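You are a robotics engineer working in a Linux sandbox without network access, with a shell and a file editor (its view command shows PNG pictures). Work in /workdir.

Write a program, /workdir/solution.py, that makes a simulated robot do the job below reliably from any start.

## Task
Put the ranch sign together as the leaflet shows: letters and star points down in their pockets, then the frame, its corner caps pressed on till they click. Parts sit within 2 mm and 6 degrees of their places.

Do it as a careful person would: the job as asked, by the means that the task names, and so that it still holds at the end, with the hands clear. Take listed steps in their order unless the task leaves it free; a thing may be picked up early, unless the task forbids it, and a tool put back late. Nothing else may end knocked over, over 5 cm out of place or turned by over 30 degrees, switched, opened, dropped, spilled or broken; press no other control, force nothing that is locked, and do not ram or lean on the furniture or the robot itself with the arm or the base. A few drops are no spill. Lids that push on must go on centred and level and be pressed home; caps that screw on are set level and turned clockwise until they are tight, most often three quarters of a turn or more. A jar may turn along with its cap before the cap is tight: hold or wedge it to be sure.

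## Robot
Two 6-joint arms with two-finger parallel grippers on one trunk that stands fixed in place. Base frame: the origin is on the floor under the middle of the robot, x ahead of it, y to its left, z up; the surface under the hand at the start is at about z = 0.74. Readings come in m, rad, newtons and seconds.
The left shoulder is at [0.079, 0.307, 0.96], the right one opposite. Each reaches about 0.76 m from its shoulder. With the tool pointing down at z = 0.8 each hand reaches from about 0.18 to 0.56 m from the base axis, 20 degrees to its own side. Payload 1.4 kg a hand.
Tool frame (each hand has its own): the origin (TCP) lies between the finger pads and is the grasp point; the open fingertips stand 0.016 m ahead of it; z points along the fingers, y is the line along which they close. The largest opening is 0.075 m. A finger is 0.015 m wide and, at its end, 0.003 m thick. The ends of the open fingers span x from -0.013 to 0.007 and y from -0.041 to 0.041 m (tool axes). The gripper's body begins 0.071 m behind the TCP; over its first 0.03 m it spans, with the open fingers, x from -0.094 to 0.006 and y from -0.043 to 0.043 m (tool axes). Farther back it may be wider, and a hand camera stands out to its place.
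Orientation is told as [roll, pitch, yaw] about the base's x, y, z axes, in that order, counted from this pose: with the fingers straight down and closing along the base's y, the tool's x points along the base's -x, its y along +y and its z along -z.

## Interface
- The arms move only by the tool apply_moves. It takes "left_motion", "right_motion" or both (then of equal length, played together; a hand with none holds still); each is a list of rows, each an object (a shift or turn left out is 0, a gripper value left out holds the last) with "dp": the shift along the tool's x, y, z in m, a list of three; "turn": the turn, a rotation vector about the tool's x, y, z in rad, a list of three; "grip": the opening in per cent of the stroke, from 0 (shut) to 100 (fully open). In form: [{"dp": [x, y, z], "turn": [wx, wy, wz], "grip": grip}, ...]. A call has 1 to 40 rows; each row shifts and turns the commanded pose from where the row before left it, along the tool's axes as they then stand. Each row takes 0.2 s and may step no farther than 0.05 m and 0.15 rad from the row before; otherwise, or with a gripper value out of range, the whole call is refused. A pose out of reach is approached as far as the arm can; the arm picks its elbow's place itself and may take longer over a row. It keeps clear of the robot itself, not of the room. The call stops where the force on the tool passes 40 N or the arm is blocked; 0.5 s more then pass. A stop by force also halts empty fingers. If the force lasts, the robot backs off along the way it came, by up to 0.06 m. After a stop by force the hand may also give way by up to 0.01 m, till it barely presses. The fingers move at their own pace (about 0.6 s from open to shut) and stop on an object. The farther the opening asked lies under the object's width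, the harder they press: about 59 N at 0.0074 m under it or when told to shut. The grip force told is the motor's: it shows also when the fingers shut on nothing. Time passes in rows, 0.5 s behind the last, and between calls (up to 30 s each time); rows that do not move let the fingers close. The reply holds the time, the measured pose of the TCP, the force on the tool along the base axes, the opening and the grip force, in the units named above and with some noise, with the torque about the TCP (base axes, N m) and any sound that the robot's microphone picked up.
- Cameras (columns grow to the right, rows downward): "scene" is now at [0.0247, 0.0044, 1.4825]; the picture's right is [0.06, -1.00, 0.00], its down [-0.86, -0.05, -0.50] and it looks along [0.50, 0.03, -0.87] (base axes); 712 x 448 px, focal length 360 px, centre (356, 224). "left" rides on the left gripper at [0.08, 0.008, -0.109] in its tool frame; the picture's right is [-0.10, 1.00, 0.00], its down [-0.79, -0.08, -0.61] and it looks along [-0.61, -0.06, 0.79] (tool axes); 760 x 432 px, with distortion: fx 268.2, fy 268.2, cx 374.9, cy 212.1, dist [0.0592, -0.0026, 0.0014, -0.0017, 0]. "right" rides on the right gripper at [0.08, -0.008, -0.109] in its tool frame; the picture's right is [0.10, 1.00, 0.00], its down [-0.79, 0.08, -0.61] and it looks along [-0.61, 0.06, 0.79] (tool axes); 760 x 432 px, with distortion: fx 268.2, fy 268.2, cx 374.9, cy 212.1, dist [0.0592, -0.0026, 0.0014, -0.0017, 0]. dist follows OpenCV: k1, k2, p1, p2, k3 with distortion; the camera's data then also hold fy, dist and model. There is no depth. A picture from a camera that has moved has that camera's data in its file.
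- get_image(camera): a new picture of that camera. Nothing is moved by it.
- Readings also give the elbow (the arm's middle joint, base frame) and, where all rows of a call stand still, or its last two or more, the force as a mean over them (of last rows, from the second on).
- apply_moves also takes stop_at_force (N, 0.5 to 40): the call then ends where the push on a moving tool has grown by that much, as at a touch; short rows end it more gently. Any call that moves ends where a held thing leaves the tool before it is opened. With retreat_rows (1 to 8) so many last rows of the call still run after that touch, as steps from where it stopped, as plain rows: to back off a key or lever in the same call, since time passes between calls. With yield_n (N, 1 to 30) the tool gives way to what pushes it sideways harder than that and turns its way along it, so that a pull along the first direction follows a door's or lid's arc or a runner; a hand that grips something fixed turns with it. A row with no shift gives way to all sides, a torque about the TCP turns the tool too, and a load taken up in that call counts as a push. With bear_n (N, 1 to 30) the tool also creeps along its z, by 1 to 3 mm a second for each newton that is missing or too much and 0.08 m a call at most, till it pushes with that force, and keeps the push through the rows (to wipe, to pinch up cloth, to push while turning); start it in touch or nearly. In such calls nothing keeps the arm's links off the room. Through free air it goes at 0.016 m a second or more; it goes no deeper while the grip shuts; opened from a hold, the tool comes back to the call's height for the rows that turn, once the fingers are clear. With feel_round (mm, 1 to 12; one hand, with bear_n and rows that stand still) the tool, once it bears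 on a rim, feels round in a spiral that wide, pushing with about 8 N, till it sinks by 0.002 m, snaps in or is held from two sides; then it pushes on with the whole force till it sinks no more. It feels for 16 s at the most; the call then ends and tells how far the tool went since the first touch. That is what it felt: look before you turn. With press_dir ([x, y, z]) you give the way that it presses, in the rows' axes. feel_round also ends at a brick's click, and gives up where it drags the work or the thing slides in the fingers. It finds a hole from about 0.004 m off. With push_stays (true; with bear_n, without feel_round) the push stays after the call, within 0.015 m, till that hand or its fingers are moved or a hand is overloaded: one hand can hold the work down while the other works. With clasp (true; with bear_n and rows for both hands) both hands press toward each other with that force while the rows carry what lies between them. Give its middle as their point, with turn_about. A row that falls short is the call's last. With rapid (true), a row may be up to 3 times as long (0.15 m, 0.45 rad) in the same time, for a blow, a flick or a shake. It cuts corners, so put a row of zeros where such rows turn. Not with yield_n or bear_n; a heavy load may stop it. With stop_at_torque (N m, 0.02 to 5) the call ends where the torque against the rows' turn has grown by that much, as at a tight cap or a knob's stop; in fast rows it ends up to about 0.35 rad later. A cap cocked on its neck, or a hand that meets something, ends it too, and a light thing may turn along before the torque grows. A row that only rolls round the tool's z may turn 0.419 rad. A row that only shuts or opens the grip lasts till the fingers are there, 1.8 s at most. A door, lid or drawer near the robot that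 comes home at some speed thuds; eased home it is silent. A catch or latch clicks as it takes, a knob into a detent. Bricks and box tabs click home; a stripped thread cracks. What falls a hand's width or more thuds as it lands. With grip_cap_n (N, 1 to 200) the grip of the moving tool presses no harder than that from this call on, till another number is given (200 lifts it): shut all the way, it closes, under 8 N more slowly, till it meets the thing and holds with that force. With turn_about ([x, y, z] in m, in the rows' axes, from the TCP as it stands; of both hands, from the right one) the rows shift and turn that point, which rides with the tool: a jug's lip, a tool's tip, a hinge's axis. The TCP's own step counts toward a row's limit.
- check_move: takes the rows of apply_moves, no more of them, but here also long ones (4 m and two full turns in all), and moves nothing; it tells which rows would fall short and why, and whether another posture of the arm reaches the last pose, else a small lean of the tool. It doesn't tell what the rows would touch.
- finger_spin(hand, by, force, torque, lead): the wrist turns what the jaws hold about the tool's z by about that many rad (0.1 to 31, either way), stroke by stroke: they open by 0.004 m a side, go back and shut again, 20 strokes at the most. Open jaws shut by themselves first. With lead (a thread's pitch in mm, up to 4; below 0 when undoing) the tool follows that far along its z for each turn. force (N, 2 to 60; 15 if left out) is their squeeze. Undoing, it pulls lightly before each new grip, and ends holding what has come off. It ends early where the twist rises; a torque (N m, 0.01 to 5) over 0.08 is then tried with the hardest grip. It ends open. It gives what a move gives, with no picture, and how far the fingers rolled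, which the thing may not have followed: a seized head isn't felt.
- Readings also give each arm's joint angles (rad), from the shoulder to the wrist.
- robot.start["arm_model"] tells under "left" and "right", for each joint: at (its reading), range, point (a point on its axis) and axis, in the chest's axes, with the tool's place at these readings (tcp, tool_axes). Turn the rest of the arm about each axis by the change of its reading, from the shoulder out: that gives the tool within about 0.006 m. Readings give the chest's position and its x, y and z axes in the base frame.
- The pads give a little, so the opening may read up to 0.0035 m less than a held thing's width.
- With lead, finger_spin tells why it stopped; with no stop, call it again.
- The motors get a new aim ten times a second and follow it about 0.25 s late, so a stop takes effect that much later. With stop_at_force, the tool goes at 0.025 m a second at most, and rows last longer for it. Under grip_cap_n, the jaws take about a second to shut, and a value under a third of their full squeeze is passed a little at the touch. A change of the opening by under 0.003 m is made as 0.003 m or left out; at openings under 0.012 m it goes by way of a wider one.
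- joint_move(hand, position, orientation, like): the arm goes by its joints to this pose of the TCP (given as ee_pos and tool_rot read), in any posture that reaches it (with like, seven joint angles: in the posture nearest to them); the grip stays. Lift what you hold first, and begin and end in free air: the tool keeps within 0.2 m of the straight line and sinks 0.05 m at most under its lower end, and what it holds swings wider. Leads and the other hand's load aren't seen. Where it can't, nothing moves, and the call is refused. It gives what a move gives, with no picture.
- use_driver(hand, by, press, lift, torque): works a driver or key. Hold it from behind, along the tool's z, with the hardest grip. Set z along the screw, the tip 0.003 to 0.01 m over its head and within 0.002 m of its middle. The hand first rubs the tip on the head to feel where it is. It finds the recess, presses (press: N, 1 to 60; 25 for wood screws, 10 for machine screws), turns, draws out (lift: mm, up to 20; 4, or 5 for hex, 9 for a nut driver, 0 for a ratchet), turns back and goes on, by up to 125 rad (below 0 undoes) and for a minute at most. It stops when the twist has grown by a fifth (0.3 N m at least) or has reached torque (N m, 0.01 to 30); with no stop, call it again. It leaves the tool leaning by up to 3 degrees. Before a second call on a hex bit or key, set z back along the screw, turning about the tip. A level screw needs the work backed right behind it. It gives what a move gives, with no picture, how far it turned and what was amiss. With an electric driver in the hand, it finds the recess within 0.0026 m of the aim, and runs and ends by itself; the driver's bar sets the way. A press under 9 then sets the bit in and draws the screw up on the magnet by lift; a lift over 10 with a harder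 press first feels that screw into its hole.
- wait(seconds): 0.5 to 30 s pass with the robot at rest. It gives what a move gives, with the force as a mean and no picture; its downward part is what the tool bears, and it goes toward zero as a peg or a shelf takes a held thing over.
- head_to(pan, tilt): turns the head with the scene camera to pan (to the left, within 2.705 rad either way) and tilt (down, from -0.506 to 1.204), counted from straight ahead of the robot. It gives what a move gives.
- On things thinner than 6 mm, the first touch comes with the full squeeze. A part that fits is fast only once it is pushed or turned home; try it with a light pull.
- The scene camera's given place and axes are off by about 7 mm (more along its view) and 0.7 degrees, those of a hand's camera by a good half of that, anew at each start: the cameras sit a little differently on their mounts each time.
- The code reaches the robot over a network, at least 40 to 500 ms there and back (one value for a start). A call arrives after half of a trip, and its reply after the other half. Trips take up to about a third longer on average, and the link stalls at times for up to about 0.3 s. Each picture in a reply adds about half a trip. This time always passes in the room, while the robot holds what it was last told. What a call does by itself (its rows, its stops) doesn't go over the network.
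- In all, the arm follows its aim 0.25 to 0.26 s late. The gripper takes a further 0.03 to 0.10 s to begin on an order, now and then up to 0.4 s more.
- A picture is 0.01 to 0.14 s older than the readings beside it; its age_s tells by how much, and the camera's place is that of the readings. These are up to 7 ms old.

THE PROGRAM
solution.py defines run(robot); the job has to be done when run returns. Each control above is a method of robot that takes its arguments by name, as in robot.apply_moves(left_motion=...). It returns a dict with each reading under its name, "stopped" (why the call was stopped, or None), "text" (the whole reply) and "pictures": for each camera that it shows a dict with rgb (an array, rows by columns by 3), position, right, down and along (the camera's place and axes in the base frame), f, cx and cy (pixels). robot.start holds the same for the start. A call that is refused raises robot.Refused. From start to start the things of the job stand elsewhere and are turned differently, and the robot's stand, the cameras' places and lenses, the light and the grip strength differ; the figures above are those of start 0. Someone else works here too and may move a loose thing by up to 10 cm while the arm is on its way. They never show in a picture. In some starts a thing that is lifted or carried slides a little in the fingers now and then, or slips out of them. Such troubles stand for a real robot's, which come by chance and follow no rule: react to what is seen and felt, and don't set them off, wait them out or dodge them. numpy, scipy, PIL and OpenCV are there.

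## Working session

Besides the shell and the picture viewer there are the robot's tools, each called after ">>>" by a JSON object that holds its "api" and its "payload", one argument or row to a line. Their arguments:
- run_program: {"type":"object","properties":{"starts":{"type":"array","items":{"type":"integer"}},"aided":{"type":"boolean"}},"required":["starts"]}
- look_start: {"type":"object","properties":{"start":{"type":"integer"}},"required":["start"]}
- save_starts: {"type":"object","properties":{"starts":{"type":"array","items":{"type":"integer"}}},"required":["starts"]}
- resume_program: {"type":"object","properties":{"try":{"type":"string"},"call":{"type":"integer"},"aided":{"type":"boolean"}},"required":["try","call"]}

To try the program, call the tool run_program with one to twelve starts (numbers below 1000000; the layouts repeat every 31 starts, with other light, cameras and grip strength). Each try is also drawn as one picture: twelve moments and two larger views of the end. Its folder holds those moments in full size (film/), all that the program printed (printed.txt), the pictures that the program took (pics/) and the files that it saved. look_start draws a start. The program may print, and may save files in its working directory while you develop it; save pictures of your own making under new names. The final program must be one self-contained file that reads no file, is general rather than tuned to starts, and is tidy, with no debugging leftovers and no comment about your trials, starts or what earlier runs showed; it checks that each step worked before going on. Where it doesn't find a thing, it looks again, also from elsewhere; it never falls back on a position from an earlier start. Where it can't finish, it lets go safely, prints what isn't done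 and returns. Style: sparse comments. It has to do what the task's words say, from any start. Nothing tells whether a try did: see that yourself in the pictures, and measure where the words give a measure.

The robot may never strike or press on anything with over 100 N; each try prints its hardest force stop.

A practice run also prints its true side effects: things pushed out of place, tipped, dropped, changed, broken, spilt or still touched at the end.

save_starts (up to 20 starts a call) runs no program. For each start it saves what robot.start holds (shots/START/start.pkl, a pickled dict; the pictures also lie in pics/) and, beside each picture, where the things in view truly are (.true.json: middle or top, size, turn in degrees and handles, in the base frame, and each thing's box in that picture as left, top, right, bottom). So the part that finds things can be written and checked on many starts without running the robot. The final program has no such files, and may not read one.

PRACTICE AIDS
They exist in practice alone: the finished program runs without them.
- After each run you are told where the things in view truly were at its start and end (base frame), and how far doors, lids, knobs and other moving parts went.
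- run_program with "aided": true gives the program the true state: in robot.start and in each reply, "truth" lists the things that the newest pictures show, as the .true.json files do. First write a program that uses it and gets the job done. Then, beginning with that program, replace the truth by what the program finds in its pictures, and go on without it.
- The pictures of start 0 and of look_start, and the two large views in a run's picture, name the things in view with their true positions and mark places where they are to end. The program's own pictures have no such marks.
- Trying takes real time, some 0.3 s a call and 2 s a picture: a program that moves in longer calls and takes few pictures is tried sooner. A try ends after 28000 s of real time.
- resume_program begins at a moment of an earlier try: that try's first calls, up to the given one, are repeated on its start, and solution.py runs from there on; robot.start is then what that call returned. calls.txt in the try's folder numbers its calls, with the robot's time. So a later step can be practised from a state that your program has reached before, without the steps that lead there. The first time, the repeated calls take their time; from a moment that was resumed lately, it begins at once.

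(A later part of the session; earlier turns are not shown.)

```bash
cd /workdir; cat src/d_view.py src/e_arm.py
```

```text
# ---------------------------------------------------------------- pictures

FINE = 4
HALF = 3
NEAR = 0.012


def clip_near(P):
    out = []
    for a, b in zip(P, np.roll(P, -1, 0)):
        if a[2] >= NEAR:
            out.append(a)
        if (a[2] >= NEAR) != (b[2] >= NEAR):
            out.append(a + (b - a) * (NEAR - a[2]) / (b[2] - a[2]))
    return np.array(out)


class Fit:
    """A fitted pose, with its covariance, the share of its edges that were seen, and their number."""

    def __init__(self, T, cov=None, share=0.0, count=0):
        self.T, self.cov, self.share, self.count = T, cov, share, count


class View:
    """A picture in which shapes are fitted by their edges. Poses are in the camera's frame."""

    def __init__(self, pic):
        self.rgb = np.asarray(pic["rgb"], np.float32)
        self.soft = cv2.GaussianBlur(self.rgb, (0, 0), 0.6)
        self.h, self.w = self.rgb.shape[:2]
        self.f, self.c = pic["f"], np.array([pic["cx"], pic["cy"]])
        self.dist = np.array(pic.get("dist", np.zeros(5)), float)
        u, _, v = np.linalg.svd(np.array([pic["right"], pic["down"], pic["along"]]).T)
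        self.told = pose(u @ v, pic["position"])
        self.even = self.read(np.stack(np.meshgrid(np.arange(self.w), np.arange(self.h)), -1), self.rgb)

    def project(self, X):
        return X[..., :2] / np.maximum(X[..., 2:], 1e-4) * self.f + self.c

    def distort(self, uv):
        x, y = np.moveaxis((uv - self.c) / self.f, -1, 0)
        k1, k2, p1, p2, k3 = self.dist
        r = np.minimum(x * x + y * y, 9)
        g = 1 + r * (k1 + r * (k2 + r * k3))
        return np.stack([x * g + 2 * p1 * x * y + p2 * (r + 2 * x * x),
                         y * g + p1 * (r + 2 * y * y) + 2 * p2 * x * y], -1) * self.f + self.c

    def read(self, uv, image=None):
        raw = self.distort(uv).astype(np.float32)
        return cv2.remap(self.soft if image is None else image, raw, None, cv2.INTER_CUBIC,
                         borderMode=cv2.BORDER_REPLICATE)

    def inside(self, uv, edge=2):
        raw = self.distort(uv)
        return ((raw >= edge) & (raw <= (self.w - 1 - edge, self.h - 1 - edge))).all(-1)

    def paint(self, items):
        """Face numbers, FINE times finer than the picture; later items cover earlier ones."""
        ids = np.zeros((self.h * FINE, self.w * FINE), np.uint16)
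        firsts, colours, first = [], [np.array([[140.0, 135, 128]])], 1
        for shape, T in items:
            X, eye = apply(T, shape.V), inv(T)[:3, 3]
            uv = self.project(X)
            fine = np.round(((uv + 0.5) * FINE - 0.5).clip(-1e5, 1e5) * 16).astype(np.int32)
            away = shape.centres - eye
            front = (away * shape.normals).sum(1) < 0
            for f in np.lexsort((-(away ** 2).sum(1), shape.layers)):
                if not front[f]:
                    continue
                loops = []
                for loop in shape.faces[f][0]:
                    if X[loop, 2].min() >= NEAR:
                        loops.append(fine[loop])
                    elif X[loop, 2].max() > NEAR:
                        cut = self.project(clip_near(X[loop]))
                        loops.append(np.round(((cut + 0.5) * FINE - 0.5) * 16).astype(np.int32))
                if loops:
                    cv2.fillPoly(ids, loops, int(first + f), cv2.LINE_8, 4)
            firsts.append(first)
            colours.append(shape.colours)
            first += len(shape.faces)
        return ids, firsts + [first], np.vstack(colours)

    def tint(self, ids, colours):
        """The faces' colours as this picture shows them."""
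        small = ids[FINE // 2::FINE, FINE // 2::FINE]
        cross = cv2.getStructuringElement(cv2.MORPH_CROSS, (3, 3))
        pure = cv2.erode(small, cross) == cv2.dilate(small, cross)
        k, seen = small[pure], self.even[pure]
        n = np.bincount(k, minlength=len(colours))[:, None]
        total = np.stack([np.bincount(k, seen[:, c], len(colours)) for c in range(3)], 1)
        return (total + 12 * colours) / (n + 12)

    def edge_points(self, shape, T, gap):
        eye = inv(T)[:3, 3]
        front = ((shape.centres - eye) * shape.normals).sum(1) < 0
        a, b, f, g = shape.edges.T
        live = np.flatnonzero(np.where(shape.soft, front[f] != front[g], front[f] | front[g]))
        A, B = shape.V[a[live]], shape.V[b[live]]
        depth = np.maximum(apply(T, (A + B) / 2)[:, 2], 0.1)
        n = np.maximum(np.linalg.norm(B - A, axis=1) * self.f / depth / gap, 1).astype(int)
        e = np.repeat(np.arange(len(live)), n)
        s = (np.arange(n.sum()) - np.repeat(np.cumsum(n) - n, n) + 0.5) / n[e]
        return live[e], s, A[e] + (B - A)[e] * s[:, None], (B - A)[e]

    def measure(self, items, moving, reach, gap, tinted, hidden):
        """Slides the painted profile of each edge point across the picture and scores each shift."""
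        ids, firsts, colours = self.paint(items)
        if tinted:
            colours = self.tint(ids, colours)
        rows = []
        for k in moving:
            shape, T = items[k]
            edge, s, P, along = self.edge_points(shape, T, gap)
            rows.append(np.c_[apply(T, P), along @ T[:3, :3].T, shape.edges[edge, 2:] + firsts[k],
                              edge, s, np.full(len(s), k)])
        rows = np.vstack(rows)
        rows = rows[(rows[:, 2] > 0.03) & self.inside(self.project(rows[:, :3]), 5)]
        if len(rows) < 6:
            return None
        X = rows[:, :3]
        uv = self.project(X)
        t = self.project(X + 0.01 * rows[:, 3:6]) - uv
        t /= np.linalg.norm(t, axis=1, keepdims=True) + 1e-12
        n = t[:, ::-1] * (1, -1)

        def grid(across):
            return (uv[:, None, None] + n[:, None, None] * across[:, None, None]
                    + t[:, None, None] * np.array([-1.0, 0, 1])[:, None])

        across = np.arange(-(HALF + 1) * 4, (HALF + 1) * 4 + 1) / 4
        fine = np.round((grid(across) + 0.5) * FINE - 0.5).astype(int)
        faces = ids[fine[..., 1].clip(0, self.h * FINE - 1), fine[..., 0].clip(0, self.w * FINE - 1)]
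        middle = faces[:, np.abs(across) <= 0.5, 1]
        keep = ((middle == rows[:, 6:7]) | (middle == rows[:, 7:8])).any(1)
        if hidden is not None:
            cell = np.round(uv).astype(int)
            keep &= ~hidden[cell[:, 1].clip(0, self.h - 1), cell[:, 0].clip(0, self.w - 1)]
        model, m = colours[faces].mean(2), len(across) // 2
        model[:, m - 1], model[:, m + 1] = model[:, m - 2], model[:, m + 2]
        model[:, m] = (model[:, m - 2] + model[:, m + 2]) / 2
        model = 4 * gaussian_filter1d(model, 4 * 0.95, axis=1, order=1, mode="nearest")[:, 4:-4:2]
        taper = np.cos(np.linspace(-1.2, 1.2, model.shape[1]))[:, None] ** 2
        power = (model ** 2 * taper).sum((1, 2))
        keep &= power > 40
        if keep.sum() < 6:
            return None
        rows, X, uv, n, t, model, power = (v[keep] for v in (rows, X, uv, n, t, model, power))
        spots = grid(np.arange(-(reach + HALF) * 2 - 1, (reach + HALF) * 2 + 2) / 2)
        seen = self.read(spots.reshape(len(X), -1, 2)).reshape(len(X), -1, 3, 3).mean(2)
        seen = np.lib.stride_tricks.sliding_window_view(seen[:, 2:] - seen[:, :-2], model.shape[1], axis=1)
        dot = np.einsum("jdck,jkc->jd", seen, (model * taper).astype(np.float32))
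        own = np.einsum("jdck,jdck,k->jd", seen, seen, taper[:, 0].astype(np.float32))
        score = dot / np.sqrt(power[:, None] * (own + 0.04 * power[:, None] + 25))
        return X, uv, n, score.clip(0, 1) ** 2, dot / np.sqrt(power[:, None]), rows[:, 8:]

    def slopes(self, X, n, frame):
        """How far each edge point moves across its edge as the frame shifts and turns."""
        z = X[:, 2:]
        g = np.c_[n, -(n * X[:, :2]).sum(1, keepdims=True) / z] * self.f / z
        g = g @ frame[:3, :3]
        return np.c_[g, np.cross(apply(inv(frame), X), g)]

    @staticmethod
    def peaks(score, strength, expect, width):
        reach = (score.shape[1] - 1) / 4
        at = np.arange(score.shape[1]) / 2 - reach
        top = np.zeros(score.shape, bool)
        top[:, 1:-1] = (strength[:, 1:-1] >= strength[:, :-2]) & (strength[:, 1:-1] > strength[:, 2:])
        k = (top * score * np.exp(-0.5 * ((at - expect[:, None]) / width) ** 2)).argmax(1).clip(1, len(at) - 2)
        j = np.arange(len(k))
        a, b, c = strength[j, k - 1], strength[j, k], strength[j, k + 1]
        off = at[k] + (0.25 * (a - c) / np.minimum(a - 2 * b + c, -1e-6)).clip(-0.5, 0.5)
        return off, score[j, k] * top[j, k], b

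    def fit(self, items, moving, frame, sigma, reaches=(6, 3, 2), gap=4.0, hidden=None):
        """Moves the items numbered in moving, which ride on frame, onto their edges in the picture."""
        items, total, rng = list(items), np.zeros(6), np.random.default_rng(0)
        info = np.diag(1 / sigma ** 2) if sigma.ndim == 1 else np.linalg.inv(sigma)
        root, start, result = np.linalg.cholesky(np.linalg.inv(info)), frame, Fit(frame)
        for turn, reach in enumerate(reaches):
            found = self.measure(items, moving, reach, gap * (1 + (reach > 8)), turn > 0 and reach <= 3, hidden)
            if found is None:
                return Fit(frame)
            X, _, n, score, strength, _ = found
            J, step = self.slopes(X, n, frame), np.zeros(6)
            if reach > 4:
                step = self.search(J, score, reach, root * (1 if turn == 0 else 0.4), rng)
            for width in (2.0, 1.2, 0.8, 0.6):
                off, quality, contrast = self.peaks(score, strength, J @ step, 1.5 * width)
                miss = off - J @ step
                w = quality ** 2 / (0.16 + (4 / np.maximum(contrast, 1)) ** 2) / (1 + (miss / width) ** 2) ** 2 / 2
                H = J.T * w @ J + info
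                step = np.linalg.solve(H, J.T * w @ off - info @ total)
            move = frame @ to_pose(step) @ inv(frame)
            frame = move @ frame
            total = to_vec(inv(start) @ frame)
            for k in moving:
                items[k] = (items[k][0], move @ items[k][1])
            good = (quality > 0.45) & (np.abs(off - J @ step) < 0.8)
            result = Fit(frame, np.linalg.inv(H), float(good.mean()), int(good.sum()))
        return result

    @staticmethod
    def search(J, score, reach, root, rng):
        rows, best, size = np.arange(len(J))[:, None], np.zeros((6, 1)), 1.0
        back = np.linalg.inv(root)
        weight = np.sqrt((J @ np.linalg.inv(J.T @ J + back.T @ back) * J).sum(1))
        weight /= weight.sum() + 1e-12
        scale = min(1.0, 0.6 * reach / np.median(np.linalg.norm(J @ root, axis=1)))
        for blur, count in ((reach / 5, 1500), (reach / 8, 600), (reach / 14, 400), (0.6, 300)):
            field = gaussian_filter1d(maximum_filter1d(score ** 2, 1 + 2 * int(blur), 1), 2 * max(blur, 0.6), 1)
            field = np.pad(field, ((0, 0), (1, 1)))
            tries = np.c_[best, best[:, rng.integers(best.shape[1], size=count)]
                          + scale * size * root @ rng.standard_normal((6, count))]
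            k = np.round(2 * (J @ tries + reach) + 1).astype(int).clip(0, field.shape[1] - 1)
            value = weight @ field[rows, k] - 0.003 * ((back @ tries) ** 2).sum(0)
            best, size = tries[:, np.argsort(-value)[:8]], size * 0.45
        return best[:, 0]


# ---------------------------------------------------------------- arms

DOWN = np.diag([-1.0, 1, -1])
UPPER, FORE, BEND, WRIST = 0.264, np.hypot(0.245, 0.06), np.arctan2(0.06, 0.245), 0.074
GRIP = np.array([0.044, 0, 0.1663])
JOINT_LOW = np.array([-1.9, -1.5, 0.0, -1.53, -1.53, -2.05])
JOINT_HIGH = np.array([1.9, 2.05, 3.05, 1.53, 1.53, 2.05])
STROKE = 0.075


def tool(p, heading=0.0, lean=0.0, bank=0.0):
    return pose(rz(heading) @ rx(bank) @ ry(-lean) @ DOWN, p)


def forward(q):
    """The tool's pose seen from the shoulder, and gravity's torque on each joint."""
    a, s, e, w, v, r = q
    pitch = np.pi - s - e - w
    elbow = UPPER * np.sin(s)
    wrist = elbow + FORE * np.sin(s + e - BEND)
    hub = np.array([0.02 + wrist + WRIST * np.sin(pitch), 0,
                    UPPER * np.cos(s) + FORE * np.cos(s + e - BEND) - WRIST * np.cos(pitch)])
    link = ry(-pitch)
    R = link @ rx(v) @ DOWN @ rz(r)
    arm = R @ (0.009, 0, 0.056)
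    hand, twist = hub[0] - 0.02 + arm[0], np.array([-arm[1], arm[0], 0])
    load = 9.8 * np.array([0, 0.65 * elbow + 0.55 * (elbow + wrist) + 1.3 * hand,
                           0.55 * (wrist - elbow) + 1.3 * (hand - elbow), 1.3 * (hand - wrist),
                           1.3 * twist @ link[:, 0], 1.3 * twist @ R[:, 2]])
    return pose(rz(a) @ R, rz(a) @ (hub + R @ GRIP)), load


def backward(T):
    """Joint angles for tool poses seen from the shoulder, and how much reach is left (m)."""
    R = T[..., :3, :3]
    x, y, z = np.moveaxis(T[..., :3, 3] - R @ GRIP, -1, 0)
    a = np.arctan2(y, x)
    c, s = np.cos(a)[..., None], np.sin(a)[..., None]
    out, side = c * R[..., 0, :] + s * R[..., 1, :], c * R[..., 1, :] - s * R[..., 0, :]
    pitch = np.arctan2(out[..., 2], -R[..., 2, 2])
    x, z = np.hypot(x, y) - 0.02 - WRIST * np.sin(pitch), z + WRIST * np.cos(pitch)
    fold = np.arccos(np.clip((x * x + z * z - UPPER ** 2 - FORE ** 2) / (2 * UPPER * FORE), -1, 1))
    lift = np.arctan2(x, z) - np.arctan2(FORE * np.sin(fold), UPPER + FORE * np.cos(fold))
    q = [a, lift, fold + BEND, np.pi - pitch - lift - fold - BEND, np.arcsin(side[..., 2].clip(-1, 1)),
         np.arctan2(side[..., 0], side[..., 1])]
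    return np.stack(q, -1), UPPER + FORE - np.hypot(x, z)


class Link:
    """The robot and its newest readings."""

    def __init__(self, robot):
        self.robot, self.now = robot, robot.start

    def call(self, name, **args):
        self.now = getattr(self.robot, name)(**args)
        return self.now

    def picture(self, camera):
        return View(self.robot.get_image(camera=camera)["pictures"][camera])


class Body:
    """Where an arm truly is, given its joint readings: a Kalman filter fed by the hand's camera.

    The state holds joint offsets, joint flex, the shoulder's place, the lens's place on the hand,
    and a remainder that holds only near the present posture.
    """

    FLEX = np.array([0, 0.0005, 0.001, 0.008, 0.008, 0.008])
    REST = spread(0.7, 0.7, 0.7, 0.2, 0.2, 0.2)
    NOISE = spread(0.12, 0.12, 0.12, 0.04, 0.04, 0.04)

    def __init__(self, sign):
        self.shoulder, self.lens = np.array([0.06, 0.3 * sign, 0.96]), lens_place(sign)
        self.z = np.r_[np.zeros(6), self.FLEX, np.zeros(15)]
        self.P = np.diag(np.r_[np.full(6, 0.03), 0.7 * self.FLEX + 1e-6, 0.012, 0.012, 0.001,
                               spread(2.3, 2.3, 4.5, 0.25, 0.25, 0.25), self.REST] ** 2)
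        self.q = np.zeros(6)

    def hand(self, q, z=None):
        z = self.z if z is None else z
        T = forward(q + z[:6] + z[6:12] * forward(q)[1])[0]
        T[:3, 3] += self.shoulder + z[12:15]
        return T @ to_pose(z[21:])

    def mount(self, z=None):
        return self.lens @ to_pose((self.z if z is None else z)[15:21])

    def camera(self, z=None):
        return self.hand(self.q, z) @ self.mount(z)

    def rough(self, T):
        """Readings and spare reach for any number of true tool poses."""
        q, slack = backward(shift(*-(self.shoulder + self.z[12:15])) @ T @ inv(to_pose(self.z[21:])))
        return q - self.z[:6], slack

    def readings(self, T):
        q = aim = self.rough(T)[0]
        for _ in range(2):
            q = aim - self.z[6:12] * forward(q)[1]
        return q

    def arrive(self, q):
        keep = np.exp(-norm(q - self.q) / 0.8)
        fade = np.r_[np.ones(21), np.full(6, keep)]
        self.q, self.z, self.P = q, self.z * fade, self.P * np.outer(fade, fade)
        self.P[21:, 21:] += np.diag((1 - keep ** 2) * self.REST ** 2 + self.NOISE ** 2)

    def slopes(self, seen):
        """How the pose that seen(state) gives changes with the state."""
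        back = inv(seen(self.z))
        return np.array([to_vec(back @ seen(self.z + d)) for d in 1e-5 * np.eye(len(self.z))]).T / 1e-5

    def doubt(self, frame):
        J = self.slopes(lambda z: inv(self.camera(z)) @ frame)
        return J @ self.P @ J.T

    def learn(self, seen, found, noise):
        before = self.z
        for _ in range(3):
            J = self.slopes(seen)
            gain = self.P @ J.T @ np.linalg.inv(J @ self.P @ J.T + noise)
            miss = to_vec(inv(seen(self.z)) @ found)
            self.z = before + gain @ (miss + J @ (self.z - before))
            if norm(miss) < 0.01:
                break
        self.P = self.P - gain @ J @ self.P
        self.P = (self.P + self.P.T) / 2


class Arm:
    """Moves one arm between true poses. The motors' aim leads each joint by its friction."""

    FRICTION = np.array([4, 16, 9, 6, 7, 7]) * 0.001
    SAG = np.array([0, -3, 0, -1, 0, 0]) * 0.001

    def __init__(self, link, side):
        self.link, self.side, self.sign = link, side, 1 if side == "left" else -1
        self.body, self.held, self.width = Body(self.sign), None, STROKE
        self.take_readings()
        self.aim, self.play = self.body.q.copy(), np.zeros(6)

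    def reading(self, name):
        return self.link.now[self.side + "_" + name]

    def take_readings(self):
        R = Rotation.from_euler("xyz", self.reading("tool_rot")).as_matrix() @ DOWN
        self.body.arrive(backward(pose(R, self.reading("ee_pos") - self.body.shoulder))[0])
        self.width = self.reading("gripper_width")

    @property
    def at(self):
        return self.body.hand(self.body.q)

    def picture(self):
        view = self.link.picture(self.side)
        self.body.arrive(backward(shift(*-self.body.shoulder) @ view.told @ inv(self.body.lens))[0])
        return view

    def send(self, aims, opening=None, **options):
        """Plays joint aims, a row each; returns why the call stopped, if it did."""
        rows = []
        for aim in aims:
            while norm(aim - self.aim) > 0 or not rows:
                part = 1.0
                while True:
                    step = to_vec(inv(forward(self.aim)[0]) @ forward(self.aim + part * (aim - self.aim))[0])
                    if norm(step[:3]) < 0.049 and norm(step[3:]) < 0.148:
                        break
                    part *= 0.8
                self.aim = aim if part == 1 else self.aim + part * (aim - self.aim)
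                rows.append({"dp": step[:3].tolist(), "turn": step[3:].tolist()})
            if len(rows) < len(aims) and aim is aims[-1]:
                rows.append({"dp": [0, 0, 0]})
        if opening is not None:
            rows[0]["grip"] = float(np.clip(100 * opening / STROKE, 0, 100))
        for k in range(0, len(rows), 40):
            stopped = self.link.call("apply_moves", **{self.side + "_motion": rows[k:k + 40]}, **options)["stopped"]
            self.take_readings()
            if stopped:
                self.aim, self.play = self.body.q.copy(), np.zeros(6)
                return stopped

    def follow(self, path, afresh=False, opening=None, firm=1.0, **options):
        """Goes through these joint readings. The present lead is kept, unless it is set afresh."""
        last, aims = self.body.q, []
        lead = self.SAG if afresh else self.aim - last - self.play * self.FRICTION
        for q in path:
            self.play = np.clip(self.play + (q - last) / 0.001, -1, 1)
            aims.append(q + lead + firm * self.play * self.FRICTION)
            last = q
        return self.send(aims + aims[-1:], opening, **options)

    def line(self, A, B, pace):
        """Readings along a straight line, slowing toward its end."""
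        w = to_vec(inv(A) @ B)
        n = int(np.ceil(max(norm(w[:3]) / pace, norm(w[3:]) / 0.13, 1e-6)))
        parts = list(np.arange(1, n + 1) / n)
        if norm(w[:3]) > 0.012:
            parts[-1:] = [1 - 0.35 / n, 1]
        return [self.body.readings(A @ to_pose(w * s)) for s in parts]

    def go(self, T, pace=0.02, **options):
        return self.follow(self.line(self.at, T, pace), **options)

    def settle(self, T, within=1.0 * MM, turned=0.6 * DEG, point=(0, 0, 0), tries=4):
        """Corrects by the readings till a point of the tool is where it would be at T."""
        for _ in range(tries):
            here = self.at
            twist = to_vec(inv(here) @ T)[3:]
            if norm(apply(here, point) - apply(T, point)) < within and np.abs(twist).max() < turned:
                return True
            goal = here @ to_pose(np.r_[0, 0, 0, twist * (np.abs(twist) > 0.7 * turned)])
            goal[:3, 3] += apply(T, point) - apply(goal, point)
            if self.follow([self.body.q + self.body.readings(goal) - self.body.readings(here)]):
                break
        return False

    def jump(self, T):
        self.aim, self.play = self.body.readings(T), np.zeros(6)
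        told = forward(self.aim)[0]
        self.link.call("joint_move", hand=self.side, position=(told[:3, 3] + self.body.shoulder).tolist(),
                       orientation=Rotation.from_matrix(told[:3, :3] @ DOWN).as_euler("xyz").tolist())
        self.take_readings()

    def grip(self, opening, force=200):
        self.send([self.aim], opening, grip_cap_n=force)

    def travel(self, T, ceiling, opening=None):
        """Rises, swings over by the joints, clear of the ceiling height, and comes down at T."""
        body = self.body
        points = HAND_POINTS
        if self.held:
            points = np.vstack([points, apply(self.grasp, self.held.kind.shape.V)])

        def lifted(A, extra=0.0):
            return shift(z=max(0.0, ceiling + extra - apply(A, points)[:, 2].min())) @ A

        here = self.at
        start, end = lifted(here), lifted(T)
        a, b = body.readings(start), body.readings(end)
        n = int(np.ceil(max(norm(start[:3, 3] - end[:3, 3]) / 0.04, np.abs(b - a).max() / 0.12,
                            norm(to_vec(inv(start) @ end)[3:]) / 0.13, 1)))
        path = self.line(here, start, 0.025) if start[2, 3] > here[2, 3] + MM else []
        for s in np.arange(1, n + 1) / n:
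            path.append(body.readings(lifted(body.hand(a + (b - a) * s))))
        if end[2, 3] > T[2, 3] + MM:
            path += self.line(end, T, 0.025)
        else:
            path.insert(-1, 0.3 * path[-2] + 0.7 * path[-1] if len(path) > 1 else path[-1])
        return self.follow(path, True, opening)
```

```bash
cd /workdir; cat src/f_bench.py src/h_plan.py
```

```text
# ---------------------------------------------------------------- what lies where

class Part:
    def __init__(self, kind, T):
        self.kind, self.T, self.place = kind, T, None

    def __str__(self):
        return "letter " + self.kind.name if self.kind in LETTER_KINDS else self.kind.name


def adjoint(T):
    """Carries a small shift and turn from the frame T to the frame that T is given in."""
    R, (x, y, z) = T[:3, :3], T[:3, 3]
    return np.block([[R, np.array([[0, -z, y], [z, 0, -x], [-y, x, 0]]) @ R], [np.zeros((3, 3)), R]])


def level(T, z=None):
    return flat(T[0, 3], T[1, 3], T[2, 3] if z is None else z, yaw_of(T))


class Bench:
    """The board and the parts, in a frame that the board defines and that is close to the base frame."""

    def __init__(self, board):
        self.board, self.parts, self.others = board, [], []

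    def goal(self, kind, place):
        return self.board @ kind.places[place]

    def placed(self, kind):
        return {p.place: p for p in self.parts if p.kind is kind and p.place is not None}

    def floor(self, xy):
        u, v = np.abs(apply(inv(self.board), (xy[0], xy[1], 0))[:2])
        return FACE_Z if u < 0.160 and v < 0.114 else TABLE_Z

    def scenery(self, camera, without=()):
        """Shapes in painting order as (shape, pose in the camera's frame, part); True stands for the board."""
        eye, back = camera[:3, 3], inv(camera)
        rank = {SHORT: 1, LONG: 2, CAP: 4}
        rows = [(-1, 0, BOARD, self.board, True)]
        for p in self.parts:
            if p not in without:
                rows.append((0 if p.place is None else rank.get(p.kind, 0), -norm(p.T[:3, 3] - eye),
                             p.kind.shape, p.T, p))
        for x, y in PINS:
            foot = 16 if int(y < 0) in self.placed(LONG) else 8 if int(x < 0) in self.placed(SHORT) else 0
            rows.append((3, 0, PIN[foot], self.board @ shift(x * MM, y * MM), True))
        return [(shape, back @ T, owner) for _, _, shape, T, owner in sorted(rows, key=lambda r: r[:2])]


class Sight:
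    """A picture of a hand's camera, with all that is expected in it."""

    def __init__(self, bench, arm, view=None):
        self.bench, self.arm, self.body = bench, arm, arm.body
        self.view = view or arm.picture()
        self.hand = [gripper_shape(outlines, arm.sign, arm.width) for outlines in (FINGERS, PALM)]

    def expected(self, camera):
        arm, hand = self.arm, inv(self.body.mount())
        rows = self.bench.scenery(camera, [arm.held]) + [(self.hand[0], hand, arm)]
        if arm.held:
            rows.append((arm.held.kind.shape, hand @ arm.grasp, arm.held))
        return [r for r in rows + [(self.hand[1], hand, arm)]
                if r[2] is arm or self.view.inside(self.view.project(apply(r[1], r[0].V)), -150).any()]

    def fit(self, owners, frame, cov, reaches, gap=3.0, camera=None):
        rows = self.expected(self.body.camera() if camera is None else camera)
        moving = [k for k, r in enumerate(rows) if any(r[2] is o for o in owners)]
        if not moving:
            return Fit(frame)
        return self.view.fit([r[:2] for r in rows], moving, frame, cov, reaches, gap)

    def own_hand(self):
        """Learns where the lens sits from the gripper's outline."""
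        body, hand = self.body, inv(self.body.mount())
        fit = self.view.fit([(shape, hand) for shape in self.hand], [0, 1], np.eye(4),
                            spread(2.5, 2.5, 4, 0.3, 0.3, 0.3), (24, 10, 3, 2))
        if fit.share > 0.5:
            seen = body.mount()
            noise = fit.cov + np.diag(spread(0.2, 0.2, 0.4, 0.06, 0.06, 0.06) ** 2)
            body.learn(lambda z: inv(body.mount(z)) @ seen, fit.T, noise)
        return fit.share > 0.5

    def board(self, tries=2):
        """Finds the board and learns from it where the arm is."""
        body, board = self.body, self.bench.board
        owners = [True] + [p for p in self.bench.parts if p.place is not None]
        cov = 2 * body.doubt(board) + np.diag(spread(0.5, 0.5, 0.5, 0.1, 0.1, 0.1) ** 2)
        root, rng, best = np.linalg.cholesky(cov), np.random.default_rng(1), Fit(None)
        unsure = np.sqrt(np.trace(cov[:3, :3])) > 0.008
        for k in range(tries):
            frame = inv(body.camera()) @ board @ to_pose(0.6 * (k > 0) * root @ rng.standard_normal(6))
            reaches = (40, 20, 8, 3, 2) if unsure else (20, 8, 3, 2) if k else (8, 3, 2)
            fit = self.fit(owners, frame, cov * (1 + 3 * (k > 0)), reaches, 4.0, board @ inv(frame))
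            if fit.share > best.share and fit.count > 80:
                best = fit
            if best.share > 0.55:
                break
        if best.share > 0.42:
            self.board_fit = best
            body.learn(lambda z: inv(body.camera(z)) @ board, best.T, 2 * best.cov)
        return best.share > 0.42

    def lying(self, part, loose=6.0, turn=6.0):
        """Fits a part that stands on the table or the board; its pose is given as this arm sees it."""
        camera = self.body.camera()
        sigma = spread(loose, loose, 0.2, 0.1, 0.1, turn if part.kind.period else 0.01)
        frame = inv(camera) @ part.T
        reach = int(np.clip(2.5 * loose * MM * self.view.f / max(frame[2, 3], 0.1) + turn / 2, 6, 36))
        fit = self.fit([part], frame, sigma, (reach, 8, 3, 2)[int(reach < 12):], 2.0)
        fit.T = camera @ fit.T
        return fit

    def in_hand(self, sigma, reaches=(8, 3, 2)):
        """Fits the held part; its pose is given in the tool's frame."""
        mount = self.body.mount()
        fit = self.fit([self.arm.held], inv(mount) @ self.arm.grasp, sigma, reaches, 2.0)
        fit.T = mount @ fit.T
        return fit


# ---------------------------------------------------------------- grasps

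PAD = np.array([(6.3, 15.5), (-4.5, 15.5), (-17.5, 1.6), (-52, -41), (6.3, -41)])
LEANS = (-15, 0, 10, 20, 28, 35, 41, 46)
RISE = 0.045


def hand_points():
    """Points on the hand (tool axes), and the way each goes as the jaws open."""
    points = []
    for z in (15.5, 11, 6, 0, -8, -18, -30, -45, -60):
        back = np.interp(-z, -PAD[1:4, 1], PAD[1:4, 0])
        thick = np.interp(-z, (-15.5, 12, 54), (2.8, 7.4, 25))
        points += [(x, way * t, z, way) for x in np.linspace(back, 6.3, 4) for t in (0, thick) for way in (-1, 1)]
    points += [(x, y, z, 0) for x in (-94, -45, 6) for y in (-50, 0, 50) for z in (-68, -120)]
    points += [(x, y, z, 0) for x in (66, 98) for y in (-24, 0, 24) for z in (-102, -130)]
    points += [(35, y, -125, 0) for y in (-15, 15)]
    points = np.array(points, float)
    return points[:, :3] * MM, np.outer(points[:, 3], (0, 0.5, 0))


HAND_POINTS, HAND_OPENS = hand_points()


class Grasp:
    """A way to hold a part: the tool's pose in the part's frame, from figures in mm and degrees."""

    def __init__(self, x, y, heading, width, tip, top, lean, bank, cost):
        self.lean, self.bank, self.width = lean * DEG, bank * DEG, width * MM
        ahead, up = ((PAD * (-1, 1)) @ rz(-self.lean)[:2, :2] * (1, -1)).T
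        low = up.min()
        cut = [ahead[k - 1] + (ahead[k] - ahead[k - 1]) * (h - up[k - 1]) / (up[k] - up[k - 1])
               for h in [low + 0.55 * (top - tip)] for k in range(len(up)) if (up[k] > h) != (up[k - 1] > h)]
        height = tip + abs(np.sin(self.bank)) * (width / 2 + 3)
        self.T = (flat(x * MM, y * MM, height * MM, heading * DEG) @ pose(rx(self.bank))
                  @ tool((-np.mean(cut) * MM, 0, -low * MM), 0, self.lean))
        self.cost = cost + (lean / 40) ** 2 + abs(bank) / 4


def grasp_table(pinches, tip, top, banks=(0,)):
    return [Grasp(x, y, heading + turn, width, tip, top, lean, bank, cost) for x, y, heading, width, cost in pinches
            for turn in (0, 180) for lean in LEANS for bank in banks]


UPRIGHTS = [(0, 0, 90, 40, 0), (14.5, 0, 0, 52, 0.6), (-14.5, 0, 0, 52, 0.6)]
GRASPS = {kind: grasp_table(pinches, 7.5, 18) for kind, pinches in zip(LETTER_KINDS, (
    [(-1, 10, 90, 38, 0.2), (-14.5, 0, 0, 52, 0.6)], [(0, -24, 90, 42, 0.5)], UPRIGHTS,
    [(0, 13, 90, 40, 0.4), (0, -13, 90, 40, 0.4), (0, 0, 0, 52, 0)], UPRIGHTS))}
GRASPS[STAR] = grasp_table([(0, -6, 90, 21.5, 0)], 7.5, 17)


def hull(points):
    return points[cv2.convexHull(np.float32(points), returnPoints=False)[:, 0]]


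class Block:
    """A convex upright obstacle."""

    def __init__(self, corners, top):
        P = hull(np.array(corners, float))
        n = (np.roll(P, -1, 0) - P)[:, ::-1] * (1, -1)
        self.normals = n / np.linalg.norm(n, axis=1, keepdims=True)
        self.offsets, self.top = (self.normals * P).sum(1), top
        self.middle = P.mean(0)
        self.radius = np.linalg.norm(P - self.middle, axis=1).max()

    def beside(self, X):
        return (X[..., :2] @ self.normals.T - self.offsets).max(-1)

    def gap(self, X):
        return np.maximum(self.beside(X), X[..., 2] - self.top)


def outline_at(outline, T):
    return outline @ T[:2, :2].T + T[:2, 3]


def blocks_of(bench, without=()):
    B = bench.board
    blocks = [Block(outline_at(box(179, 133) * MM, B), FACE_Z - 0.008),
              Block(outline_at(box(160, 114) * MM, B), FACE_Z - 0.001),
              Block(box(0.165, 0.43), 0.895)]
    blocks += [Block(outline_at(circle(4, x, y, 8) * MM, B), FACE_Z + PIN_TOP * MM) for x, y in PINS]
    blocks += [Block(outline_at(p.kind.outline, p.T), p.T[2, 3] + p.kind.height)
               for p in bench.parts if p not in without]
    return blocks + bench.others


def room(blocks, T, opening):
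    """The hand's clearance at T; what isn't a fingertip is held to a wider berth."""
    X = apply(T, HAND_POINTS + HAND_OPENS * opening)
    berth = np.where(HAND_POINTS[:, 2] < -0.02, 0.005, 0)
    gap = X[:, 2] - TABLE_Z + 0.002
    for block in blocks:
        if norm(block.middle - T[:2, 3]) < block.radius + 0.18:
            gap = np.minimum(gap, block.gap(X))
    return (gap - berth).min()


def strain(arm, T):
    """What it costs the arm to work at these tool poses; infinite where it can't."""
    cost = 0
    for lift in (0, RISE):
        q, slack = arm.body.rough(shift(z=lift) @ T)
        margin = np.minimum(q - JOINT_LOW, JOINT_HIGH - q).min(-1)
        cost = cost + np.where((slack < 0.005) | (margin < 0.05), np.inf,
                               np.maximum(1 - slack / 0.04, 0) ** 2 + np.maximum(1 - margin / 0.25, 0) ** 2)
    return cost


def twins(kind, T):
    """The poses in which the part looks the same."""
    turns = np.arange(0, 2 * np.pi - 1e-6, kind.period or 15 * DEG)
    return np.array([T @ pose(rz(a)) for a in turns])
```

```bash
cd /workdir; cat dev/rig.py dev/common.py dev/s2.py solution.py
```

```text
from common import *
class Logged:
    def __init__(s,robot):
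        s.robot,s.log,s.t0,s.tag=robot,[],time.time(),''; s.start=robot.start; s.Refused=robot.Refused; s.extra=lambda:None
    def __getattr__(s,name):
        def f(**k):
            r=getattr(s.robot,name)(**k)
            s.log.append(dict(name=name,args=k,reply=r,tag=s.tag,extra=s.extra()))
            if r.get('stopped'): print('   STOP',r['stopped'][:150])
            if r.get('sound'): print('   SOUND',r['sound'])
            return r
        return f
    def save(s):
        pickle.dump(s.log,open('log.pkl','wb')); print('real',round(time.time()-s.t0),'cpu',round(time.process_time()))
NAMES={'wooden %s letter'%k.name.lower():k for k in LETTER_KINDS}; NAMES.update({'star point':STAR,'short frame rail':SHORT,'long frame rail':LONG,'corner cap':CAP})
def rectify(v,cam,z,x0,x1,y0,y1,cell):
    X,Y=np.meshgrid(np.arange(x0,x1,cell),np.arange(y0,y1,cell))
    P=apply(inv(cam),np.stack([X,Y,np.full(X.shape,z)],-1)); uv=v.project(P)
    return v.read(uv),v.inside(uv)&(P[...,2]>0)
PARK={'left':tool([.2,.5,.95],0.9),'right':tool([.26,-.38,.95],-.3)}
def mmdeg(T): return (to_vec(T)/spread(1,1,1,1,1,1)).round(2)
def setup(robot,sides=('right',)):
    link=Link(robot); arms={h:Arm(link,h) for h in PARK}
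    for h in arms: arms[h].jump(PARK[h])
    link.call('head_to',pan=0.,tilt=.95); v=link.picture('scene'); cam=v.told
    im,ok=rectify(v,cam,FACE_Z,.25,.75,-.25,.45,.004)
    r,g,b=np.moveaxis(im,-1,0); m=((r>1.3*b)&(r>1.12*g)&ok).astype('f4')
    sc=cv2.blur(m,(66,89),borderType=0); j,i=np.unravel_index(sc.argmax(),sc.shape)
    bench=Bench(flat(round((.25+i*.004-.385)/.05)*.05+.385,round((-.25+j*.004)/.05)*.05,FACE_Z,-np.pi/2))
    for t in robot.start['truth']:
        k=NAMES[t['name']]; bench.parts.append(Part(k,flat(*t['centre'][:2],TABLE_Z,t['yaw']*DEG)))
    print('board',bench.board[:3,3])
    for h in sides:
        arm=arms[h]; d=bench.board[:2,3]-arm.body.shoulder[:2]; a=np.arctan2(d[1],d[0]); D=norm(d); first=True
        for rad,z,dh,lean in((min(D-.12,.42),.89,0,0),(min(D-.05,.47),.84,.7*arm.sign,0),(min(D,.58),.83,0,.55),(min(D-.05,.47),.84,-.7*arm.sign,0)):
            T=tool([*(arm.body.shoulder[:2]+rad*d/D),z],a+dh,lean); arm.travel(T,.80)
            s=Sight(bench,arm)
            if first: print('hand',s.own_hand()); first=False
            A=arm.at; ok=s.board(8); print('cal',ok and round(s.board_fit.share,2),mmdeg(inv(A)@arm.at))
    return link,arms,bench
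def direct(arm,bench,part,place,grasps=None):
    blocks=blocks_of(bench,[part]); out=[]
    for g in grasps or GRASPS[part.kind]:
        for P in twins(part.kind,part.T):
            c=g.cost+strain(arm,P@g.T)+(strain(arm,bench.goal(part.kind,place)@g.T) if place is not None else 0)
            if np.isfinite(c): out.append((c,len(out),g,P))
    for c,_,g,P in sorted(out):
        if room(blocks,P@g.T,g.width+.012)>.002 and (place is None or room(blocks,bench.goal(part.kind,place)@g.T,g.width+.005)>.001): return c,g,P
def pick(arm,bench,part,g,P,force=200,spare=.012):
    part.T=P; arm.travel(shift(z=RISE)@P@g.T,.795,g.width+spare)
    s=Sight(bench,arm); b=s.board(1); f=s.lying(part); print('pick',part,'lean',round(g.lean/DEG),'board',b,round(f.share,2),mmdeg(inv(P)@f.T))
    part.T=f.T; T=f.T@g.T
    arm.go(T,.015); e=mmdeg(inv(f.T)@arm.at@inv(g.T)); ok=arm.settle(T,1.2*MM,1*DEG); print('  down',e,ok,mmdeg(inv(f.T)@arm.at@inv(g.T)))
    arm.grip(0,force); arm.held=part; arm.grasp=inv(arm.at)@f.T
    arm.go(shift(z=.02)@arm.at); s=Sight(bench,arm); f=s.in_hand(spread(3,3,1.5,1.5,1.5,4),(16,8,3,2))
    print('  held',arm.width,round(f.share,2),mmdeg(inv(arm.grasp)@f.T)); arm.grasp=f.T
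def measure(arm,bench,G,sig=spread(.7,.7,.7,.5,.5,1)):
    s=Sight(bench,arm); b=s.board(2); f=s.in_hand(sig); slip=mmdeg(inv(arm.grasp)@f.T); arm.grasp=f.T
    E=inv(G)@arm.at@arm.grasp
    return E,f'{mmdeg(E)} b{s.board_fit.share if b else 0:.2f} p{f.share:.2f} slip {abs(slip[:3]).max():.1f}/{abs(slip[3:]).max():.1f}'
import os
os.environ['OMP_NUM_THREADS']=os.environ['OPENBLAS_NUM_THREADS']='1'
import glob,pickle,time,json,sys
for _f in sorted(glob.glob('/workdir/src/*.py')): exec(compile(open(_f).read(),_f,'exec'))
np.set_printoptions(suppress=True,precision=4,linewidth=200)
def save(n,im): cv2.imwrite('/workdir/view/'+n+'.png',np.ascontiguousarray(np.clip(im,0,255).astype('u1')[...,::-1]) if im.ndim==3 else im)
def pics(run):
    L=pickle.load(open(f'/workdir/runs/{run}/log.pkl','rb')); out={}
    for i,l in enumerate(L):
        if l['name']=='get_image':
            c=l['args']['camera']; p=dict(l['reply']['pictures'][c]); p.update(cam=c,tag=l.get('tag'),state=l['state'],cmd=l.get('cmd')); out[i]=p
    return out
def overlay(v,items,scale=2,roi=None,col=(0,255,255)):
    ids,_,_=v.paint(items)
    x0,y0,x1,y1=roi or (0,0,v.w,v.h)
    U,V=np.meshgrid((np.arange(int((x1-x0)*scale))+.5)/scale-.5+x0,(np.arange(int((y1-y0)*scale))+.5)/scale-.5+y0)
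    im=v.read(np.stack([U,V],-1),v.rgb)
    k=ids[np.round((V+.5)*FINE-.5).astype(int).clip(0,ids.shape[0]-1),np.round((U+.5)*FINE-.5).astype(int).clip(0,ids.shape[1]-1)]
    e=(k!=np.roll(k,1,0))|(k!=np.roll(k,1,1)); e&=((np.arange(e.shape[0])[:,None]//2+np.arange(e.shape[1])//2)%2==0)
    im[e]=col; return im
def montage(t,n):
    t=list(t)
    while len(t)%n: t.append(t[0]*0)
    return np.vstack([np.hstack(t[j:j+n]) for j in range(0,len(t),n)])
def label(im,s): return cv2.putText(np.ascontiguousarray(np.clip(im,0,255).astype('u1')),str(s),(4,16),0,.5,(255,255,0),1)
from common import *
def rectify(v,cam,z,x0,x1,y0,y1,cell):
    X,Y=np.meshgrid(np.arange(x0,x1,cell),np.arange(y0,y1,cell))
    P=apply(inv(cam),np.stack([X,Y,np.full(X.shape,z)],-1)); uv=v.project(P)
    return v.read(uv),v.inside(uv)&(P[...,2]>0)
def board_items(B): return [(BOARD,B)]+[(PIN[0],B@shift(*p*MM)) for p in PINS]
t=[]
for s in range(31):
    d=pickle.load(open(f'shots/{s}/start.pkl','rb')); v=View(d['pictures']['scene']); cam=v.told
    im,ok=rectify(v,cam,FACE_Z,.1,.9,-.5,.7,.004)
    r,g,b=np.moveaxis(im,-1,0); m=((r>1.3*b)&(r>1.12*g)&ok).astype('f4')
    sc=cv2.blur(m,(66,89))*2-cv2.blur(m,(76,99))*1.0
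    j,i=np.unravel_index(sc.argmax(),sc.shape); B=flat(.1+i*.004,-.5+j*.004,FACE_Z,-np.pi/2)
    T=inv(cam)@B
    f=v.fit([(s_,inv(cam)@t_) for s_,t_ in board_items(B)],range(5),T,spread(15,15,8,.7,.7,2),(16,8,3,2),3)
    W=cam@f.T; B=flat(W[0,3],W[1,3],FACE_Z,yaw_of(W)); cam2=B@inv(f.T)
    print(s,round(f.share,2),f.count,W[:3,3].round(3),round(yaw_of(W)/DEG,1),round(tilt_of(W)/DEG,1),end=' | \n' if s%2 else ' | ')
    im,ok=rectify(v,cam2,TABLE_Z,W[0,3]-.35,W[0,3]+.6,W[1,3]-.8,W[1,3]+.8,.005)
    if s<16: t.append(im.transpose(1,0,2)[::-1,::-1][:188,:318])
save('a',montage(t,4))
import sys; sys.path.insert(0,'/workdir/dev')
from rig import *
def run(robot):
    g=Logged(robot)
    try: job(g)
    finally: g.save()
def job(robot):
    link,arms,bench=setup(robot); arm=arms['right']
    n=0
    for part in list(bench.parts):
        if part.kind not in LETTER_KINDS: continue
        d=direct(arm,bench,part,0)
        if d is None: continue
        c,g,P=d; pick(arm,bench,part,g,P); G=bench.goal(part.kind,0)@shift(z=POCKET*MM)
        arm.travel(G@shift(z=.012)@inv(arm.grasp),.795)
        for rep in range(3):
            E,s=measure(arm,bench,G); print('hover',s)
            ok=arm.settle(G@shift(z=.004)@inv(arm.grasp),.7*MM,.5*DEG,arm.grasp[:3,3],6)
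            E,s=measure(arm,bench,G); print('near',ok,s,link.now['clock'])
            if rep==0:
                for k in range(3):
                    arm.go(shift(z=-.005)@arm.at); print('   step',mmdeg(inv(G)@arm.at@arm.grasp),arm.reading('contact_force'))
            else:
                down=(arm.at[:3,:3].T@[0,0,-1]).tolist()
                r=link.call('apply_moves',right_motion=[dict(dp=[0,0,0])]*3,bear_n=10,feel_round=3,press_dir=down)
                print('   ',r['text'][r['text'].index('head pan'):].split('\n')[1:],r['text'][:r['text'].index('clock')]); arm.take_readings(); arm.aim=arm.body.q.copy(); arm.play*=0
            E,s=measure(arm,bench,G); print('down',s,link.now['clock'],arm.reading('contact_force'))
            if rep<2: arm.go(shift(z=.016)@arm.at,afresh=True)
        arm.grip(g.width+.006); part.T=arm.at@arm.grasp; arm.held=None
        arm.go(shift(z=.04)@arm.at,afresh=True)
        n+=1
        if n==2: break
```

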